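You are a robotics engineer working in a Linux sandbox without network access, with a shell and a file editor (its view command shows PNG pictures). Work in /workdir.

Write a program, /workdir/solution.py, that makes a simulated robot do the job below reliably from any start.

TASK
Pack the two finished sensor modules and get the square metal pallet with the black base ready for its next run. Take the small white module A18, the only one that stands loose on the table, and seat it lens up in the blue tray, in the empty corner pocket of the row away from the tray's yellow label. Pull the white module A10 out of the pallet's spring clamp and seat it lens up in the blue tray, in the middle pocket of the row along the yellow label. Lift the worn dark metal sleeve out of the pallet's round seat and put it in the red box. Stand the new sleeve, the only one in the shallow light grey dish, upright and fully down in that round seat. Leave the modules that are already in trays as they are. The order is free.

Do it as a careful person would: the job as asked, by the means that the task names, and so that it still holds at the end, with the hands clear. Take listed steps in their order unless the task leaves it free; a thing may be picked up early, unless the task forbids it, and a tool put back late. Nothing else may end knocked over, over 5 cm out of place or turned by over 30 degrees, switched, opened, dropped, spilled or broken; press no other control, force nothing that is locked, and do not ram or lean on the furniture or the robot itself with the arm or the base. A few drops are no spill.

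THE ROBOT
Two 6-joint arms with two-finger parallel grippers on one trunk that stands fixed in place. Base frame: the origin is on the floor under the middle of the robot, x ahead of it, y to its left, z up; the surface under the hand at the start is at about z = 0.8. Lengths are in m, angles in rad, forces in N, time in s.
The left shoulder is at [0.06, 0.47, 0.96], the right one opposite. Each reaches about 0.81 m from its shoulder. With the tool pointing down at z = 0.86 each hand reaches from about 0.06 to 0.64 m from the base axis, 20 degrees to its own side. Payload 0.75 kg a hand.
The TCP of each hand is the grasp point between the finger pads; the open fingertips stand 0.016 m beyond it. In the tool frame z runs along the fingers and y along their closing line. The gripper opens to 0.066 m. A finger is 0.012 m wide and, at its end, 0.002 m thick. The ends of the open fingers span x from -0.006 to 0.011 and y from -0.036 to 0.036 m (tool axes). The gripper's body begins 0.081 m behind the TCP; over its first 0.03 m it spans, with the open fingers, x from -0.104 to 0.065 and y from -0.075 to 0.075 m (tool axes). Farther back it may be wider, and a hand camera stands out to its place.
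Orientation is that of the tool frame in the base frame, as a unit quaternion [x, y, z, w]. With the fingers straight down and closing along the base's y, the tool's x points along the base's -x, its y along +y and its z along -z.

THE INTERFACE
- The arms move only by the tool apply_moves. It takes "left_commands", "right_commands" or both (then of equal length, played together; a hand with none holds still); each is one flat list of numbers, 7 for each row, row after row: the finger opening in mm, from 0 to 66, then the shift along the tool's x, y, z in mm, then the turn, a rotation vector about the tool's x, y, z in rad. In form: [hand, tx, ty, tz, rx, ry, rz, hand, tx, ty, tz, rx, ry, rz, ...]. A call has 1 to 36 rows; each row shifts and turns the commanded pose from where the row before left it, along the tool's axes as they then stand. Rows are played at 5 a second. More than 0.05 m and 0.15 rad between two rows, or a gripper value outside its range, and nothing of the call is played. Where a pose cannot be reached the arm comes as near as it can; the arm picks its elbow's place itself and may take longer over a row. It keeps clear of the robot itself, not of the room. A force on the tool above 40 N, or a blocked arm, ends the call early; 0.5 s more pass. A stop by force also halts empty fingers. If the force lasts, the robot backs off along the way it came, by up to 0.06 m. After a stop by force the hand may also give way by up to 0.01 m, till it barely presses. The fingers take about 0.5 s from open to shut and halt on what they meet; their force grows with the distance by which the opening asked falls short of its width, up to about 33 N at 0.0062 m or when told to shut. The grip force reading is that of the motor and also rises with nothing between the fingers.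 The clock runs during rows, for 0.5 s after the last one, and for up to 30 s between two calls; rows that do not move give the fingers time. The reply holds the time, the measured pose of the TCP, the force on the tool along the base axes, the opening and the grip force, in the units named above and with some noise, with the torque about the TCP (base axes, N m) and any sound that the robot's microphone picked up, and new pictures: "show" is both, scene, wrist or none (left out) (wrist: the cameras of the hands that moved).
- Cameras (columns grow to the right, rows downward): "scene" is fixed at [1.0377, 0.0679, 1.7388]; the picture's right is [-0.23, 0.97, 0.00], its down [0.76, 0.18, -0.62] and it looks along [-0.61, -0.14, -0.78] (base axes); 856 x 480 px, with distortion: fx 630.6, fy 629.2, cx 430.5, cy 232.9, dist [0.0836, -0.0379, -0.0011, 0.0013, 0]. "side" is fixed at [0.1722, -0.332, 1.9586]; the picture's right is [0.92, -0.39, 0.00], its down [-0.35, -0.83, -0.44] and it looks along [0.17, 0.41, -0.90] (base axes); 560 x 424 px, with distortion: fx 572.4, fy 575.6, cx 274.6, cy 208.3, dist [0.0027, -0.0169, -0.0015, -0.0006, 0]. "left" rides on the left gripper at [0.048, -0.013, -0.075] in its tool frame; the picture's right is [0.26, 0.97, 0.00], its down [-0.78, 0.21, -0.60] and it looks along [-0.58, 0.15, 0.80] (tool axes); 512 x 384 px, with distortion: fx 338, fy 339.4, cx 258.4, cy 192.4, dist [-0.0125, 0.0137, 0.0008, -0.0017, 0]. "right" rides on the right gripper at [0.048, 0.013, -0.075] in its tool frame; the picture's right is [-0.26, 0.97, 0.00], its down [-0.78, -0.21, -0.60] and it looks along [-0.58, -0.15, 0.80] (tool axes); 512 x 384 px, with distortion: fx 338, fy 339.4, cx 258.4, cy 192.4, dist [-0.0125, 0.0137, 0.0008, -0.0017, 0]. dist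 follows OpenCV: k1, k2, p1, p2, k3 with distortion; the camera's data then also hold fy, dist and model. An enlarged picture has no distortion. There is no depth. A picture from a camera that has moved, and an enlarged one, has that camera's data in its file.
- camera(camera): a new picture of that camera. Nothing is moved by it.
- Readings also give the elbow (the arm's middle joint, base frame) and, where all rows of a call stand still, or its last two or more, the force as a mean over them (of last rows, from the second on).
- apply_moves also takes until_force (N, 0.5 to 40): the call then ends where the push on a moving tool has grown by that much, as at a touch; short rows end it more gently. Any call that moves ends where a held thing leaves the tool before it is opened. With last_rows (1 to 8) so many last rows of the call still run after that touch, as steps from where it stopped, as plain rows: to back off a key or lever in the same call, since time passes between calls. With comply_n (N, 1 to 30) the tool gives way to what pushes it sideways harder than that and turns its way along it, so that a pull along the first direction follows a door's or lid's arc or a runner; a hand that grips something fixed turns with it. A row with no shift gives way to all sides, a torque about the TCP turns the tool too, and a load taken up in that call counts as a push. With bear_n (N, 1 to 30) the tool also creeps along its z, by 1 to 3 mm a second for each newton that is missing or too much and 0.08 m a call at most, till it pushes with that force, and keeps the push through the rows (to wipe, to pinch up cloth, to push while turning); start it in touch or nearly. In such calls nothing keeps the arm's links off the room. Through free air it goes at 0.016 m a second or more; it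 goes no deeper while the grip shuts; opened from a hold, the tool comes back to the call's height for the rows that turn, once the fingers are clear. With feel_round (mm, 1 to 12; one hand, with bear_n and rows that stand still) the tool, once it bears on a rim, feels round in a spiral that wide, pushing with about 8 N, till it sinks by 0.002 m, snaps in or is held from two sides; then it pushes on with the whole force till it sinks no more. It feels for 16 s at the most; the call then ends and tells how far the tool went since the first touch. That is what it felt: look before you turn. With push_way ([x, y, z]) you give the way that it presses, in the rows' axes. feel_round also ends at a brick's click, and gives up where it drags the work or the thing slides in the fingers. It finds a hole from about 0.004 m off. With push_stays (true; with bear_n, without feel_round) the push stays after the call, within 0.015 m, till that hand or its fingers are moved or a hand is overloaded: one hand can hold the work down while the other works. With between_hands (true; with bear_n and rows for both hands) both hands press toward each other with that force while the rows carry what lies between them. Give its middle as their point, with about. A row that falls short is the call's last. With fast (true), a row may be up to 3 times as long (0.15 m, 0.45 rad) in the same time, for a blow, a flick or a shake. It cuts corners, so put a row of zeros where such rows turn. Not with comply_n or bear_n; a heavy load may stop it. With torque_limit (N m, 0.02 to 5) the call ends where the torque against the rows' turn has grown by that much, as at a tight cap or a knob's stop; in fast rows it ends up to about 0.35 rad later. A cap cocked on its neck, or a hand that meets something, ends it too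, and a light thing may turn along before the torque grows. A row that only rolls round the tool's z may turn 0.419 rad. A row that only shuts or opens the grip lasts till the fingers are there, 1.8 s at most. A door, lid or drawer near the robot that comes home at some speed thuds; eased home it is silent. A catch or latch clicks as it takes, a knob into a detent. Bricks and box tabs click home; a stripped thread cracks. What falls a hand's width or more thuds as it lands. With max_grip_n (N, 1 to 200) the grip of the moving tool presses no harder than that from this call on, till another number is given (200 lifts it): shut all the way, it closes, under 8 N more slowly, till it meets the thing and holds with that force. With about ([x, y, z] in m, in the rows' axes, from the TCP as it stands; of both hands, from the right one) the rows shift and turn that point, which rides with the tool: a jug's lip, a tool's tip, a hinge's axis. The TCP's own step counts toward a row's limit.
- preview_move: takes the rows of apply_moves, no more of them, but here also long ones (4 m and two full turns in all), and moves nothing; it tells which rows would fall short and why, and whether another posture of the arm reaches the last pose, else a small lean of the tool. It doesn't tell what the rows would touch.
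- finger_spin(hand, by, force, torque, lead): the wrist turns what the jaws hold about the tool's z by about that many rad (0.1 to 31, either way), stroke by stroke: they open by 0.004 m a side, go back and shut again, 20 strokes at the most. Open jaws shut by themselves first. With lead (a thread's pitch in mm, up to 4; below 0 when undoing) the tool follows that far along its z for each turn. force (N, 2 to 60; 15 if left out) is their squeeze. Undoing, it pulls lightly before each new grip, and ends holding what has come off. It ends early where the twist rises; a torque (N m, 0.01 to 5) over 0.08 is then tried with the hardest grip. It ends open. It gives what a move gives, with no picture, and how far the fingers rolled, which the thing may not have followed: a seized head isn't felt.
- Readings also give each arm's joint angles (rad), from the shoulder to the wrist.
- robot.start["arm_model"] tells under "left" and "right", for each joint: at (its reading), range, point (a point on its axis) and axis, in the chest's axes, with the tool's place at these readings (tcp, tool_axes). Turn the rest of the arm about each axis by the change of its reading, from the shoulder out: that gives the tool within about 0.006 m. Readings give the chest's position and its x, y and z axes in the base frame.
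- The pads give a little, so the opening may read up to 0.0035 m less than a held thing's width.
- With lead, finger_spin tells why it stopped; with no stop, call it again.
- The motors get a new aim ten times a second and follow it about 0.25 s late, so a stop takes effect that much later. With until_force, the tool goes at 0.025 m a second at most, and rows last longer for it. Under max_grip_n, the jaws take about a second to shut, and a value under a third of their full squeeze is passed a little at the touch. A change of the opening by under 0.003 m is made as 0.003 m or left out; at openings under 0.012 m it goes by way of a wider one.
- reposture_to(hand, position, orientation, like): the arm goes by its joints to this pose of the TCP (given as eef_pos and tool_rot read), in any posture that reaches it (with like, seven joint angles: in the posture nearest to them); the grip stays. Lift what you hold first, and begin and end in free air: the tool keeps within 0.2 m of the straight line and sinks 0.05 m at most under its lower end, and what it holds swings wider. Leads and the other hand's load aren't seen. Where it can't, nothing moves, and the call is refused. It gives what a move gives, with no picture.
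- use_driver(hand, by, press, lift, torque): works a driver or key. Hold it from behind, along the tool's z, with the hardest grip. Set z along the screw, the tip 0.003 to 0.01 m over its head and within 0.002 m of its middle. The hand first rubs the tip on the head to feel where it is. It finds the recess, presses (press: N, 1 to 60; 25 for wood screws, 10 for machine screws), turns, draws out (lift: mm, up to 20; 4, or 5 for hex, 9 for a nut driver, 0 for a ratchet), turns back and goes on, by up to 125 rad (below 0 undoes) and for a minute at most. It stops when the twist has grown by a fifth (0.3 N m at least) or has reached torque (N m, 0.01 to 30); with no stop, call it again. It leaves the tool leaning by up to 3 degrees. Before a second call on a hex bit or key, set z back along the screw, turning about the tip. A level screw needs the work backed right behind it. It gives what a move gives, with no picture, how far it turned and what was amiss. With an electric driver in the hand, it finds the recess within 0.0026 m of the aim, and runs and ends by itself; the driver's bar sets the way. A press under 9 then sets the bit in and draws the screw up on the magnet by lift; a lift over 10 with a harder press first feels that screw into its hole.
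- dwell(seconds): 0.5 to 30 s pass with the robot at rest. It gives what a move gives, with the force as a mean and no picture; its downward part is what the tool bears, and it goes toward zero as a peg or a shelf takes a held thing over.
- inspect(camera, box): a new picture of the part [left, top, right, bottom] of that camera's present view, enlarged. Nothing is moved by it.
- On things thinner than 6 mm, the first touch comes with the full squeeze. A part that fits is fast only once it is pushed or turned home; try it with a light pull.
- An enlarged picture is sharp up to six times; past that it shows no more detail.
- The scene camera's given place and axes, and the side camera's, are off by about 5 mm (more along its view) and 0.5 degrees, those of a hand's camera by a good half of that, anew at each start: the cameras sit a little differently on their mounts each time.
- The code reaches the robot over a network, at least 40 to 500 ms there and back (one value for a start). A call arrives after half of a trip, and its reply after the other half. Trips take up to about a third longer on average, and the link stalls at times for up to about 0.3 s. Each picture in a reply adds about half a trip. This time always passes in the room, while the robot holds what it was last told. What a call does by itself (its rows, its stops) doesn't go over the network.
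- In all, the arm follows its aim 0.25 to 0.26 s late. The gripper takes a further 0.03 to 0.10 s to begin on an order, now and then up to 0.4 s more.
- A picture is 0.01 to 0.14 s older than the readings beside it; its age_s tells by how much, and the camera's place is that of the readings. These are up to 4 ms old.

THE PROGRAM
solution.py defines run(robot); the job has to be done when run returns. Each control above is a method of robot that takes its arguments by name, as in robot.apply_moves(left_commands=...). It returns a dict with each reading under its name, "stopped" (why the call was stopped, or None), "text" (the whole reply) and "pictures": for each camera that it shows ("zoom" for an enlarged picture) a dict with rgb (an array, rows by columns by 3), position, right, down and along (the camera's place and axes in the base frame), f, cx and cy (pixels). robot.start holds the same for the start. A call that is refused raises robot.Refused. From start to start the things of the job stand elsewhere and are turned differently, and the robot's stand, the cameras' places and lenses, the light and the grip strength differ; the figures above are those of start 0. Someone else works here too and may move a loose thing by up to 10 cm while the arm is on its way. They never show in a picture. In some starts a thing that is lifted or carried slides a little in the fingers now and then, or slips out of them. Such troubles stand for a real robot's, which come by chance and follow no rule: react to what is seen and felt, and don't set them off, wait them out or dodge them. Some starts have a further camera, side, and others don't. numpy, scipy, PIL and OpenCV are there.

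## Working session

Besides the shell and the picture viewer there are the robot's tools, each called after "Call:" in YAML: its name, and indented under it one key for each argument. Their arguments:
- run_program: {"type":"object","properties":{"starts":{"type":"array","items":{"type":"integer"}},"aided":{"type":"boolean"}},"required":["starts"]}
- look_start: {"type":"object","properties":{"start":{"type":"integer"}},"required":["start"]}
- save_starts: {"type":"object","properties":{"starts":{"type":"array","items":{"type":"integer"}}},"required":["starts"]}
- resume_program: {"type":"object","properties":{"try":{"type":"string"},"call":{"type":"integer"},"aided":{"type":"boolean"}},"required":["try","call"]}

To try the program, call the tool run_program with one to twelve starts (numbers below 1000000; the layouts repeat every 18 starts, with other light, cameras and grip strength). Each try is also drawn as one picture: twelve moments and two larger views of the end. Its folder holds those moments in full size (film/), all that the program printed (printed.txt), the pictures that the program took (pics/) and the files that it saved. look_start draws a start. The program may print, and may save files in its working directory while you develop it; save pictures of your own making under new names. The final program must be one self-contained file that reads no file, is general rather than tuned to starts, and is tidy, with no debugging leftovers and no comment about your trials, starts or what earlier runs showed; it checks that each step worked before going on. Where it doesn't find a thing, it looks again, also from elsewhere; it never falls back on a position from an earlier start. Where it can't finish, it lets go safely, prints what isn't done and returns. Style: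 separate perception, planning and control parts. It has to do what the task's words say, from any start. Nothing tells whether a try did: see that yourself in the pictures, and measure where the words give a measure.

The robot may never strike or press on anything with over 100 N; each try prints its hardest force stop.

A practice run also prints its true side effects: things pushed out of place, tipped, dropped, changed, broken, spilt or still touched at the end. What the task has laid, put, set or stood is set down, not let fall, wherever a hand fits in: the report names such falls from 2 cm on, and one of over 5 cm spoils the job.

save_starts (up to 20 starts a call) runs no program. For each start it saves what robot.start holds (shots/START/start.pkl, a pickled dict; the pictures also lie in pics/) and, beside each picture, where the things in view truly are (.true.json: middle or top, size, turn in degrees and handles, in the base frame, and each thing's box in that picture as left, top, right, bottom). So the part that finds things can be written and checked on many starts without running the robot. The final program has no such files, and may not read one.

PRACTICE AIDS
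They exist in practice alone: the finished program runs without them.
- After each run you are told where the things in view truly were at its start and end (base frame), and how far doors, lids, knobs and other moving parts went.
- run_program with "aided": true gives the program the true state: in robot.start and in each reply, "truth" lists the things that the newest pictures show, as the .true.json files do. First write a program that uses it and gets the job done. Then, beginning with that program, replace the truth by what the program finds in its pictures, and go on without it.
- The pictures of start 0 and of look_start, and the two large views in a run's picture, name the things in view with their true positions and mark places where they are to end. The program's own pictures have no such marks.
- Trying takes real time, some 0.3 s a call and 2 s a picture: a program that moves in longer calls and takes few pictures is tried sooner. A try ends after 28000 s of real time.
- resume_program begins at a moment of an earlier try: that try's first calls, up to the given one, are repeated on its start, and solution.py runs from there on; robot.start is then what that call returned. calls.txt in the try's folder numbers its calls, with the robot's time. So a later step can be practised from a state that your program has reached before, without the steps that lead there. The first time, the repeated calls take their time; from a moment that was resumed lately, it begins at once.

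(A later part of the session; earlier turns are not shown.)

```bash
cd /workdir && cat src/p4_perception.py src/p5_world.py
```

```text
# ======================================================================== perception

class View:
    """A picture with its camera. Other bodies that stand in the way go into `screens`."""

    def __init__(self, picture, camera=None):
        self.camera = camera
        self.rgb = np.asarray(picture["rgb"])
        axes = np.array([picture["right"], picture["down"], picture["along"]], float).T
        u, _, vt = np.linalg.svd(axes)
        self.pose = pose(picture["position"], u @ vt)
        self.focal = np.array([picture["f"], picture.get("fy", picture["f"])], float)
        self.centre = np.array([picture["cx"], picture["cy"]], float) - 0.5
        self.lens = np.array(picture.get("dist", np.zeros(5)), float)
        self.size = np.array(self.rgb.shape[1::-1])
        self.tones = np.log(self.rgb.astype(np.float32) + 20)
        self.screens = []
        self._slopes = {}

    def project(self, points):
        """Pixels of points, and their depths."""
        local = (np.asarray(points, float) - self.pose[:3, 3]) @ self.pose[:3, :3]
        depth = local[..., 2]
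        x, y = np.clip(np.moveaxis(local[..., :2], -1, 0) / np.maximum(depth, 1e-4), -5, 5)
        k1, k2, p1, p2, k3 = self.lens
        r2 = np.minimum(x * x + y * y, 1.3)
        radial = 1 + r2 * (k1 + r2 * (k2 + r2 * k3))
        bent = np.stack([x * radial + 2 * p1 * x * y + p2 * (r2 + 2 * x * x),
                         y * radial + 2 * p2 * x * y + p1 * (r2 + 2 * y * y)], axis=-1)
        return bent * self.focal + self.centre, depth

    def on_level(self, pixels, z):
        """Where the lines of sight through these pixels meet the level z."""
        matrix = np.array([[self.focal[0], 0, self.centre[0]], [0, self.focal[1], self.centre[1]], [0, 0, 1]])
        flat = cv2.undistortPoints(np.asarray(pixels, float).reshape(-1, 1, 2), matrix, self.lens)[:, 0]
        rays = np.c_[flat, np.ones(len(flat))] @ self.pose[:3, :3].T
        eye = self.pose[:3, 3]
        return eye + rays * ((z - eye[2]) / np.minimum(rays[:, 2], -0.05))[:, None]

    def inside(self, pixels, margin=2):
        return ((pixels >= margin) & (pixels <= self.size - 1 - margin)).all(axis=-1)

    def screened(self, points):
        hidden = np.zeros(len(points), bool)
        for solid in self.screens:
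            hidden |= solid.hides(self.pose[:3, 3], points, 0.4 * MM)
        return hidden

    def slopes(self, blur):
        """Steps of the tones along the columns and the rows, for edges of this width."""
        if blur not in self._slopes:
            soft = cv2.GaussianBlur(self.tones, (0, 0), blur)
            gain = 2.5 * math.hypot(blur, 1.0) / 8
            self._slopes[blur] = (cv2.Sobel(soft, cv2.CV_32F, 1, 0) * gain,
                                  cv2.Sobel(soft, cv2.CV_32F, 0, 1) * gain)
        return self._slopes[blur]


def sample(image, pixels):
    """The image's values at pixels of any array shape."""
    flat = pixels.reshape(-1, 2).astype(np.float32)
    padded = np.vstack([flat, np.zeros((-len(flat) % 512, 2), np.float32)]).reshape(-1, 512, 2)
    values = cv2.remap(image, padded, None, cv2.INTER_LINEAR, borderMode=cv2.BORDER_CONSTANT)
    return values.reshape(padded.shape[0] * 512, -1)[:len(flat)].reshape(pixels.shape[:-1] + (-1,))


def thinned(items, most):
    return items[np.linspace(0, len(items) - 1, most).astype(int)] if len(items) > most else items


class Outline:
    """The edge points of a shape that a view shows, with the shape at a given pose."""

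    def __init__(self, view, shape, T, most=700, blur=1.0, clipped=True):
        eye = apply(inverse(T), view.pose[:3, 3])
        rows = shape.edges_from(eye)
        sight = unit(eye - rows[:, :3])
        keep = np.abs((sight * rows[:, 3:6]).sum(axis=1)) < 0.93
        keep &= (sight * rows[:, 6:9]).sum(axis=1) * rows[:, 12] >= 0.08 * np.abs(rows[:, 12])
        pixels, depth = view.project(apply(T, rows[:, :3]))
        widths = rows[:, 13] * np.abs((np.cross(rows[:, 3:6], rows[:, 6:9]) * sight).sum(axis=1))
        keep = np.flatnonzero(keep & (widths * view.focal[0] > 2 * blur * depth))
        keep = thinned(keep, 3 * most)
        for solid in shape.solids:
            keep = keep[~solid.hides(eye, rows[keep, :3] + 0.3 * MM * sight[keep], -0.15 * MM)]
        whole = max(len(keep), 1)
        if clipped:
            keep = keep[(depth[keep] > 0.03) & view.inside(pixels[keep], 3)]
            keep = keep[~view.screened(apply(T, rows[keep, :3]))]
        rows, self.share = rows[thinned(keep, most)], len(keep) / whole
        self.view, self.rows, self.tones = view, rows, rows[:, 9:12]
        self.place(T)

    def __len__(self):
        return len(self.rows)

    def place(self, T):
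        self.points = apply(T, self.rows[:, :3])
        self.pixels, self.depth = self.view.project(self.points)
        along, outward = (self.view.project(apply(T, self.rows[:, :3] + 1e-4 * self.rows[:, k:k + 3]))[0]
                          - self.pixels for k in (3, 6))
        normals = unit(along[:, ::-1] * (1, -1))
        self.normals = normals * np.where((normals * outward).sum(axis=1) < 0, -1, 1)[:, None]

    def steps(self, pixels, blur):
        """Step of the tones across each edge point (points, trials, 2), and how large it is along."""
        gx, gy = (sample(image, pixels) for image in self.view.slopes(blur))
        nx, ny = self.normals.T[:, :, None, None].astype(np.float32)
        across, along = gx * nx + gy * ny, gx * ny - gy * nx
        signed = -(across * self.tones[:, None].astype(np.float32)).sum(axis=2)
        across = np.where(self.tones.any(axis=1)[:, None], signed, np.linalg.norm(across, axis=2))
        return across, np.linalg.norm(along, axis=2)

    def likeness(self, pixels, blur):
        """From about -1 to 1: how well the picture shows each edge point at each trial pixel."""
        across, along = self.steps(pixels, blur)
        return (across - along) / (np.abs(across) + along + 0.15)

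    def matches(self, reach, blur=0.8):
        """For each point, how far out along its normal the picture's edge lies, and a weight."""
        offsets = np.arange(-math.ceil(2.5 * reach) - 1, math.ceil(2.5 * reach) + 1.01, 0.5)
        across, along = self.steps(self.pixels[:, None] + offsets[:, None] * self.normals[:, None], blur)
        before, here, after = across[:, :-2], across[:, 1:-1], across[:, 2:]
        peak = (here > before) & (here >= after) & (here > 0.04)
        found = offsets[1:-1] + 0.25 * (after - before) / np.maximum(2 * here - before - after, 1e-6)
        clear = np.clip((here - along[:, 1:-1]) / (np.abs(here) + 0.15), 0, 1)
        weight = np.where(peak, clear ** 2 * np.exp(-0.5 * np.minimum((found / reach) ** 2, 60)), 0)
        total = weight.sum(axis=1)
        return (weight * np.where(peak, found, 0)).sum(axis=1) / (total + 1e-9), total / (total + 0.15)

    def gradients(self, T):
        """How each point moves along its normal, in pixels, with a small motion of the shape."""
        view = self.view
        local = apply(inverse(view.pose), self.points)
        depth = np.maximum(local[:, 2], 0.02)
        pull = self.normals * view.focal / depth[:, None]
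        pull = np.c_[pull, -(pull * local[:, :2]).sum(axis=1) / depth]
        pull = pull @ view.pose[:3, :3].T @ T[:3, :3]
        return np.c_[pull, np.cross(self.rows[:, :3], pull)]


class Fit:
    """A pose with its covariance; how well, how many and what share of the edge points are seen there."""

    def __init__(self, T, covariance, score=0.0, count=0, share=0.0):
        self.pose, self.covariance, self.score, self.count, self.share = T, covariance, score, count, share

    @property
    def evidence(self):
        return self.score * math.sqrt(self.share)


def refine(view, shape, prior, start=None, reach=4.0):
    """Pulls the shape's edges onto the picture's, weighed against the prior."""
    T = prior.pose if start is None else start
    belief = np.linalg.inv(prior.covariance)
    information = belief
    for width in np.geomspace(reach, 0.9, 4):
        outline = Outline(view, shape, T)
        if len(outline) < 12:
            return Fit(prior.pose, prior.covariance)
        noise = np.hypot(1.2, 0.4 * MM * view.focal[0] / outline.depth)
        for _ in range(3):
            offsets, weights = outline.matches(width)
            J = outline.gradients(T)
            weighted = J.T * (weights / noise ** 2)
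            information = belief + weighted @ J
            T = T @ twist(np.linalg.solve(information, weighted @ offsets - belief @ difference(prior.pose, T)))
            outline.place(T)
    score = outline.likeness(outline.pixels[:, None], 1.0).mean()
    return Fit(T, np.linalg.inv(information), float(score), len(outline), outline.share)


def as_seen(view, shape, T):
    """The edges of a shape at T that the view shows clearly, each put exactly where it is shown."""
    outline = Outline(view, shape, T)
    for reach in (1.2, 0.7, 0.5):
        offsets, _ = outline.matches(reach)
        shifts = outline.normals * (offsets * outline.depth / view.focal[0])[:, None]
        outline.rows[:, :3] += shifts @ view.pose[:3, :2].T @ T[:3, :3]
        outline.place(T)
    seen = Shape(shape.spacing)
    seen.rows = outline.rows[outline.likeness(outline.pixels[:, None], 1.0)[:, 0] > 0.3]
    seen.rows[:, 12] = 0
    return seen


def best_shifts(view, shape, T, reach, blur, count=1):
    """Slides the shape's outline over the picture; the best (likeness, pose) pairs."""
    outline = Outline(view, shape, T, most=160, blur=blur)
    if len(outline) < 12:
        return []
    line = np.arange(-math.ceil(reach / blur), math.ceil(reach / blur) + 1) * blur
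    shifts = np.stack(np.meshgrid(line, line), axis=-1)
    scores = outline.likeness(outline.pixels[:, None] + shifts.reshape(1, -1, 2), blur).mean(axis=0)
    scores = scores.reshape(shifts.shape[:2])
    peaks = np.argwhere(scores >= cv2.dilate(scores, np.ones((3, 3))))
    peaks = peaks[np.argsort(-scores[tuple(peaks.T)])[:count]]
    scale = outline.depth.mean() / view.focal
    return [(scores[i, j], shifted(T, view.pose[:3, :2] @ (shifts[i, j] * scale))) for i, j in peaks]


def locate(view, shape, prior):
    """The best fit of a shape within the reach of the prior."""
    T, C = prior.pose, prior.covariance
    outline = Outline(view, shape, T, most=60, clipped=False)
    if not len(outline) or not view.inside(outline.pixels, -150).any():
        return Fit(T, C)
    J = outline.gradients(T)[view.inside(outline.pixels, -150)]
    doubt = min(math.sqrt(np.percentile(((J @ C) * J).sum(axis=1), 80)), 50)
    starts, blur = [T], 1.0
    if doubt > 1.5:
        size = np.ptp(np.clip(outline.pixels, 0, view.size), axis=0).max() / 2
        blur = float(np.clip(round(min(doubt / 2, size / 12), 0), 1, 3))
        centre = outline.rows[:, :3].mean(axis=0)
        variances, axes = np.linalg.eigh(C[3:, 3:])
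        found = best_shifts(view, shape, T, 3 * doubt, blur, 2)
        for variance, axis in zip(variances[1:], axes.T[1:]):
            step = 2.5 * blur / max(size, 10)
            for angle in np.arange(step, min(2.2 * math.sqrt(variance), 5.5 * step), step):
                for turn in (angle * axis, -angle * axis):
                    about_centre = pose(centre) @ pose(rotation=rot(turn)) @ pose(-centre)
                    found += best_shifts(view, shape, T @ about_centre, 3 * doubt, blur)
        starts += [start for _, start in sorted(found, key=lambda pair: -pair[0])[:3]]
    belief = np.linalg.inv(C)

    def merit(fit):
        step = difference(T, fit.pose)
        return fit.evidence - 0.002 * step @ belief @ step

    return max((refine(view, shape, prior, start, 2 * blur) for start in starts), key=merit)


def overhead(view, xs, ys, z, cell):
    """The view redrawn as if the camera looked straight down, and which of its pixels are real."""
    eye = view.pose[:3, 3]
    x, y = np.meshgrid(np.arange(*xs, cell), np.arange(*ys, cell), indexing="ij")
    pixels, depth = view.project(np.stack([x, y, np.full_like(x, z)], axis=-1))
    shrink = cell * view.focal[0] / max(np.median(depth), 0.1)
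    soft = cv2.GaussianBlur(view.rgb, (0, 0), 0.4 * shrink) if shrink > 1.2 else view.rgb
    picture = {"rgb": cv2.remap(soft, pixels.astype(np.float32), None, cv2.INTER_LINEAR),
               "position": eye, "right": EY, "down": EX, "along": -EZ, "f": (eye[2] - z) / cell,
               "cx": (eye[1] - ys[0]) / cell + 0.5, "cy": (eye[0] - xs[0]) / cell + 0.5}
    real = (view.inside(pixels) & (depth > 0.03)).astype(np.uint8)
    return View(picture), cv2.erode(real, np.ones((7, 7), np.uint8)).astype(np.float32)


def sweep(view, kind, stance, xs, ys, count):
    """Tries a thing at every place and turn within an area; the likeliest poses, best first."""
    cell = float(np.clip(kind.radius / 28, 0.9 * MM, 3 * MM))
    rim = kind.radius + 0.02 + kind.middle[2]
    z = TABLE + stance[2, 3] + kind.middle[2]
    flat, real = overhead(view, (xs[0] - rim, xs[1] + rim), (ys[0] - rim, ys[1] + rim), z, cell)
    gx, gy = flat.slopes(1.1)
    pad = int(rim / cell)
    maps = {}

    def likeness_map(sector, tone):
        if (sector, tone) not in maps:
            nx, ny = math.cos(sector * math.pi / 8), math.sin(sector * math.pi / 8)
            across, along = gx * nx + gy * ny, np.linalg.norm(gx * ny - gy * nx, axis=2)
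            across = -(across @ np.float32(tone)) if any(tone) else np.linalg.norm(across, axis=2)
            maps[sector, tone] = np.pad(real * (across - along) / (np.abs(across) + along + 0.15), pad)
        return maps[sector, tone]

    tile = 0.35 * (view.pose[2, 3] - z)
    turns = np.arange(0, kind.period, 3 * cell / kind.radius) if kind.period else [0.0]
    found = []
    borders = [np.linspace(*span, math.ceil((span[1] - span[0]) / tile) + 1) for span in (xs, ys)]
    for (x0, x1), (y0, y1) in itertools.product(*(zip(line, line[1:]) for line in borders)):
        rows, columns = (math.ceil(span / 2 / cell) for span in (x1 - x0, y1 - y0))
        for turn in turns:
            T = standing((x0 + x1) / 2, (y0 + y1) / 2, turn) @ stance
            outline = Outline(flat, kind.shape, T, most=110, clipped=False)
            sectors = np.round(np.arctan2(*outline.normals.T[::-1]) * 8 / math.pi).astype(int) % 16
            total = np.zeros((2 * rows + 1, 2 * columns + 1), np.float32)
            for (u, v), sector, tone in zip(np.round(outline.pixels).astype(int) + pad, sectors, outline.tones):
                part = likeness_map(sector, tuple(tone))[max(v - rows, 0):v + rows + 1,
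                                                         max(u - columns, 0):u + columns + 1]
                if part.shape == total.shape:
                    total += part
            peaks = np.argwhere(total >= cv2.dilate(total, np.ones((9, 9))))
            for i, j in peaks[np.argsort(-total[tuple(peaks.T)])[:count]]:
                found.append((total[i, j] / max(len(outline), 40),
                              shifted(T, ((i - rows) * cell, (j - columns) * cell, 0))))
< truncated lines 288-324 >
... - level[..., None], axis=2) < 0.13)
    _, labels, stats, _ = cv2.connectedComponentsWithStats(np.uint8(smooth), connectivity=4)
    wide = stats[:, cv2.CC_STAT_AREA] * (np.median(depth) / view.focal[0]) ** 2 > 0.07 ** 2
    bare = cv2.dilate(np.uint8(wide[labels] & smooth), np.ones((5, 5)))
    return cv2.morphologyEx(bare, cv2.MORPH_CLOSE, np.ones((5, 5)))


def covered(view, solids):
    """Mask of the pixels that these bodies cover."""
    mask = np.zeros(view.rgb.shape[:2], np.uint8)
    for solid in solids:
        pixels, depth = view.project(solid.corners)
        if depth.min() > 0.005:
            cv2.fillConvexPoly(mask, cv2.convexHull(np.round(pixels).astype(np.int32)), 1)
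    return mask


def bare_around(view, bare, places):
    """For each place, the share of a ring round it that shows bare table, of what no screen hides."""
    angles = np.arange(24) * math.pi / 12
    ring = np.asarray(places)[:, None, :2] + 0.036 * np.c_[np.cos(angles), np.sin(angles)]
    pixels, _ = view.project(np.dstack([ring, np.full(ring.shape[:2], TABLE)]))
    open_ = view.inside(pixels) & (sample(np.float32(covered(view, view.screens)), pixels)[..., 0] < 0.5)
    return (sample(np.float32(bare), pixels)[..., 0] * open_).sum(axis=1) / (open_.sum(axis=1) + 3)


def dark_spots(view, xs, ys):
    """Places and strengths of small dark things, such as a lens or a sleeve, that no screen explains."""
    cell = 1.5 * MM
    flat, real = overhead(view, xs, ys, TABLE + 0.014, cell)
    level = cv2.GaussianBlur(flat.tones.mean(axis=2), (0, 0), 1.8)
    depth = cv2.morphologyEx(level, cv2.MORPH_BLACKHAT, np.ones((17, 17)))
    depth *= real * (1 - covered(flat, view.screens))
    peaks = np.argwhere((depth >= cv2.dilate(depth, np.ones((21, 21)))) & (depth > 0.2))
    return peaks * cell + (xs[0], ys[0]), depth[tuple(peaks.T)]


class Clutter:
    """A map of the table: where it was seen bare, and how high unknown things may stand on it."""

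    CELL, CORNER, CELLS, TALLEST = 0.01, np.array([0.15, -0.7]), (75, 140), 0.09

    def __init__(self):
        self.places = self.CORNER + (np.moveaxis(np.indices(self.CELLS), 0, -1) + 0.5) * self.CELL
        self.bare = np.zeros(self.CELLS, bool)
        self.bound = np.full(self.CELLS, self.TALLEST, np.float32)
        self.suspect = np.zeros(self.CELLS, bool)
        self.heights = np.zeros(self.CELLS, np.float32)

    def add(self, view, known_solids):
        bare = np.float32(bare_table(view))
        known = np.float32(cv2.dilate(covered(view, view.screens + known_solids), np.ones((17, 17))))
        filled = np.ones(self.CELLS, bool)
        for height in np.arange(0, self.TALLEST, 0.01):
            pixels, _ = view.project(np.dstack([self.places, np.full(self.CELLS, TABLE + height)]))
            empty, explained = (sample(mask, pixels)[..., 0] > 0.5 for mask in (bare, known))
            if height == 0:
                self.bare |= empty & ~explained
                self.suspect |= view.inside(pixels) & ~empty & ~explained
            self.bound[filled & empty] = np.minimum(self.bound[filled & empty], height)
            filled &= ~empty
        heights = cv2.morphologyEx(self.bound * self.suspect, cv2.MORPH_OPEN, np.ones((2, 2)), anchor=(0, 0))
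        self.heights = cv2.dilate(heights, np.ones((3, 3)))

    def at(self, layer, points):
        cells = np.clip(((points[..., :2] - self.CORNER) / self.CELL).astype(int), 0, np.array(self.CELLS) - 1)
        return layer[cells[..., 0], cells[..., 1]]


class Belief:
    """A Kalman filter over named poses and vectors.

    `ties` are dicts {name: matrix}, which give some error as a sum over the errors of the named values.
    """

    def __init__(self):
        self.values, self.spans, self.covariance = {}, {}, np.zeros((0, 0))

    def __getitem__(self, name):
        return self.values[name]

    def _matrix(self, ties, rows):
        H = np.zeros((rows, len(self.covariance)))
        for name, matrix in ties.items():
            H[:, self.spans[name]] = matrix
        return H

    def set(self, name, value, covariance, ties=None):
        size = len(covariance)
        if name not in self.spans:
            self.spans[name] = slice(len(self.covariance), len(self.covariance) + size)
            self.covariance = np.pad(self.covariance, (0, size))
        span, H = self.spans[name], self._matrix(ties or {}, size)
        shared = H @ self.covariance
        self.covariance[span], self.covariance[:, span] = shared, shared.T
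        self.covariance[span, span] = shared @ H.T + covariance
        self.values[name] = value

    def loosen(self, name, covariance):
        self.covariance[self.spans[name], self.spans[name]] += covariance

    def covariance_of(self, ties):
        H = self._matrix(ties, 6)
        return H @ self.covariance @ H.T

    def learn(self, ties, before, step, after):
        """Takes in that the tied error, so far of covariance `before`, is `step` with covariance `after`."""
        gain = self.covariance @ self._matrix(ties, 6).T @ np.linalg.inv(before)
        self.covariance -= gain @ (before - after) @ gain.T
        self.covariance = (self.covariance + self.covariance.T) / 2
        change = gain @ step
        for name, value in self.values.items():
            part = change[self.spans[name]]
            self.values[name] = value @ twist(part) if value.ndim == 2 else value + part


def resting(T, shift, turn, sink=0.2 * MM, lean=0.15 * DEG):
    """Covariance, in a thing's axes, of its pose on a level surface."""
    A = adjoint(pose(rotation=T[:3, :3].T))
    return A @ spread((shift, shift, sink), (lean, lean, turn)) @ A.T


class Hand:
    """What is known of one arm: its last reading, its camera's mount and what it holds."""

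    def __init__(self, side, start):
        self.side = side
        self.joints, self.opening = read_joints(side, start), start[side + "_opening"]
        self.mount = inverse(forward(side, self.joints)) @ View(start["pictures"][side]).pose
        self.calibrated = False
        self.held, self.hold, self.sight = None, None, None
        self.palm = palm_solids(side)


class World:
    """Where the things and the hands truly are, as far as the pictures tell.

    The error of each arm is modelled as six joint offsets and a shift of its shoulder.
    """

    SEEN = 0.2

    def __init__(self, start):
        self.belief = Belief()
        self.kinds, self.hosts, self.lost, self.clutter = {}, {}, {}, Clutter()
        self.hands = {side: Hand(side, start) for side in SIDES}
        self.given = {name: View(start["pictures"][name]).pose for name in ("scene", "side")
                      if name in start["pictures"]}
        for side in SIDES:
            deviations = np.r_[np.array([1.0, 1.0, 1.5, 3.0, 3.0, 3.0]) * DEG, np.full(3, 4 * MM)]
            self.belief.set(side, np.zeros(9), np.diag(deviations ** 2))
        for name, T in self.given.items():
            self.belief.set(name, T, spread((5 * MM, 5 * MM, 8 * MM), 0.5 * DEG))

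    def __getitem__(self, name):
        for side, hand in self.hands.items():
            if hand.held == name:
                return self.tool(side) @ hand.hold
        return self.belief[name]

    def __contains__(self, name):
        return name in self.kinds

    # ---- the arms

    def frames(self, side, q=None):
        """True poses of upper arm, forearm and tool at these readings."""
        error = self.belief[side]
        return pose(error[6:]) @ links(side, (self.hands[side].joints if q is None else q) + error[:6])

    def tool(self, side, q=None):
        return self.frames(side, q)[2]

    def joints_for(self, side, T):
        """The readings at which the tool truly has these poses."""
        error = self.belief[side]
        return joints_for(side, pose(-error[6:]) @ T) - error[:6]

    def take_reading(self, reply):
        for side, hand in self.hands.items():
            joints = read_joints(side, reply)
            way = np.abs(joints - hand.joints)
            if way.max() > 0.002:
                drift = np.r_[0.0008 + 0.01 * way + 0.003 * way[:5].max(), np.full(3, 0.0002 + 0.002 * way.max())]
                self.belief.loosen(side, np.diag(drift ** 2))
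            hand.joints, hand.opening = joints, reply[side + "_opening"]

    def arm_solids(self, side):
        hand, (upper, fore, tool) = self.hands[side], self.frames(side)
        return [solid.moved(tool) for solid in hand.palm + finger_solids(hand.opening)] + [
            Solid.box((-35, 85), (-50, 50), (-60, 330)).moved(upper),
            Solid.box((-30, 30), (-45, 45), (-30, 320)).moved(fore)]

    # ---- the things

    def lying_about(self):
        return [name for name in self.kinds if all(hand.held != name for hand in self.hands.values())]

    def hulls(self, but=None):
        return [solid.moved(self[name]) for name in self.lying_about() if name != but
                for solid in self.kinds[name].hull]

    def enter(self, name, kind, T, covariance, host=None):
        """Notes a thing; one that rests on a host shares the host's error."""
        ties = {host: adjoint(inverse(T) @ self[host])} if host else None
        self.kinds[name], self.hosts[name] = kind, host
        self.belief.set(name, T, covariance, ties)
        for guest, (guest_kind, stance) in self.lost.pop(name, {}).items():
            self.enter(guest, guest_kind, T @ stance, resting(stance, 1.5 * MM, 3 * DEG), name)

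    def lose(self, name):
        """Takes a thing off the map, with what rests on it; its last pose is kept."""
        self.belief.values[name] = self[name]
        guests = [guest for guest in self.lying_about() if self.hosts[guest] == name]
        self.lost[name] = {guest: (self.kinds.pop(guest), inverse(self[name]) @ self[guest]) for guest in guests}
        self.kinds.pop(name)
        for hand in self.hands.values():
            if hand.held == name:
                hand.held = self.hosts[name] = None

    # ---- the cameras

    def view(self, camera, picture):
        view = View(picture, camera)
        self.aim(view)
        return view

    def aim(self, view, but=None):
        """Gives the view its camera's pose as now believed, and the bodies in its way."""
        hand = self.hands.get(view.camera)
        if hand:
            tool = self.tool(hand.side)
            view.pose = tool @ hand.mount
            view.screens = [solid.moved(tool) for solid in finger_solids(hand.opening)]
        else:
            view.pose = self.belief[view.camera]
            view.screens = [solid for side in SIDES for solid in self.arm_solids(side)]
        for name, kind in self.kinds.items():
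            if name != but:
                view.screens += [solid.moved(self[name]) for solid in kind.shape.solids]

    def camera_ties(self, camera, T):
        """How the camera's error seems to move a thing at T."""
        if camera in self.given:
            return {camera: -adjoint(inverse(T) @ self.belief[camera])}
        tool = self.tool(camera)
        J = np.c_[jacobian(camera, self.hands[camera].joints + self.belief[camera][:6]),
                  np.vstack([tool[:3, :3].T, np.zeros((3, 3))])]
        return {camera: -adjoint(inverse(T) @ tool) @ J}

    def try_pose(self, view, kind, T, covariance, ties=None):
        """Fits a thing that may be at T, without believing it yet."""
        ties = {**self.camera_ties(view.camera, T), **(ties or {})}
        blur = spread(0.15 * MM + 0.002 * kind.radius, (1 * MM / kind.radius + 0.01) * 0.1)
        prior = Fit(T, self.belief.covariance_of(ties) + covariance + blur)
        return prior, locate(view, kind.shape, prior), ties

    def observe(self, view, name, least=SEEN):
        """Looks for a known thing near its believed pose, and learns from it if it is seen."""
        self.aim(view, but=name)
        prior, fit, ties = self.try_pose(view, self.kinds[name], self[name], 0, {name: np.eye(6)})
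        if fit.score >= least and fit.count >= 25:
            if not self.kinds[name].period:
                fit.pose = fit.pose @ standing(0, 0, -difference(prior.pose, fit.pose)[5], 0)
            self.belief.learn(ties, prior.covariance, difference(prior.pose, fit.pose), fit.covariance)
            seen = inverse(view.pose) @ fit.pose
            self.aim(view, but=name)
            rest = difference(inverse(view.pose) @ self[name], seen)
            if np.linalg.norm(difference(prior.pose, fit.pose)[:3]) > 4 * MM:
                self.belief.learn(ties, prior.covariance, rest, prior.covariance)
        return fit

    def calibrate(self, view):
        """Finds how the camera sits on its hand, from the outlines of the empty fingers."""
        hand = self.hands[view.camera]
        view.pose, view.screens = hand.mount, []
        A = adjoint(hand.mount)
        prior = Fit(np.eye(4), A @ spread(3 * MM, 0.3 * DEG) @ A.T)
        fit = locate(view, finger_shape(hand.opening), prior)
        if fit.score > 0.45:
            hand.mount, hand.calibrated = inverse(fit.pose) @ hand.mount, True
        self.aim(view)
        return fit

    def take_hold(self, view, name):
        """Notes that the hand has closed on a thing, and how that looks from its camera."""
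        hand = self.hands[view.camera]
        self.aim(view, but=name)
        hand.sight = as_seen(view, self.kinds[name].shape, self[name])
        hand.held, hand.hold = name, inverse(self.tool(hand.side)) @ self[name]

    def let_go(self, view, host, level):
        """Notes how a thing has settled as the fingers opened: upright on a level, or otherwise."""
        hand = self.hands[view.camera]
        name, T = hand.held, self[hand.held]
        self.aim(view, but=name)
        upright = standing(*T[:2, 3], yaw_of(T), level)
        settled = locate(view, hand.sight, Fit(upright, resting(upright, MM, 2 * DEG, 0.6 * MM, 0.7 * DEG)))
        askew = locate(view, hand.sight, Fit(T, spread(2.5 * MM, 7 * DEG)))
        hand.held = None
        if settled.evidence > askew.evidence - 0.15:
            T = standing(*settled.pose[:2, 3], yaw_of(settled.pose), level)
            self.enter(name, self.kinds[name], T, resting(T, 0.7 * MM, DEG), host)
        else:
            self.enter(name, self.kinds[name], askew.pose, spread(MM, 3 * DEG), host)

    def observe_held(self, view):
        """Follows the held thing if it has slid or swung between the fingers; the fit that is believed."""
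        hand = self.hands[view.camera]
        self.aim(view, but=hand.held)
        A = adjoint(inverse(hand.hold) @ pose(TIP))
        still, slid = (locate(view, hand.sight, Fit(self[hand.held], A @ spread(shift, turn) @ A.T)) for shift, turn in (
            (0.15 * MM, 0.3 * DEG), (np.array([3, 0.3, 3]) * MM, np.array([1, 8, 1]) * DEG)))
        if slid.evidence < max(still.evidence + 0.15, 0.3) or still.evidence > 0.5:
            return still
        hand.hold = inverse(self.tool(hand.side)) @ slid.pose
        return slid
```

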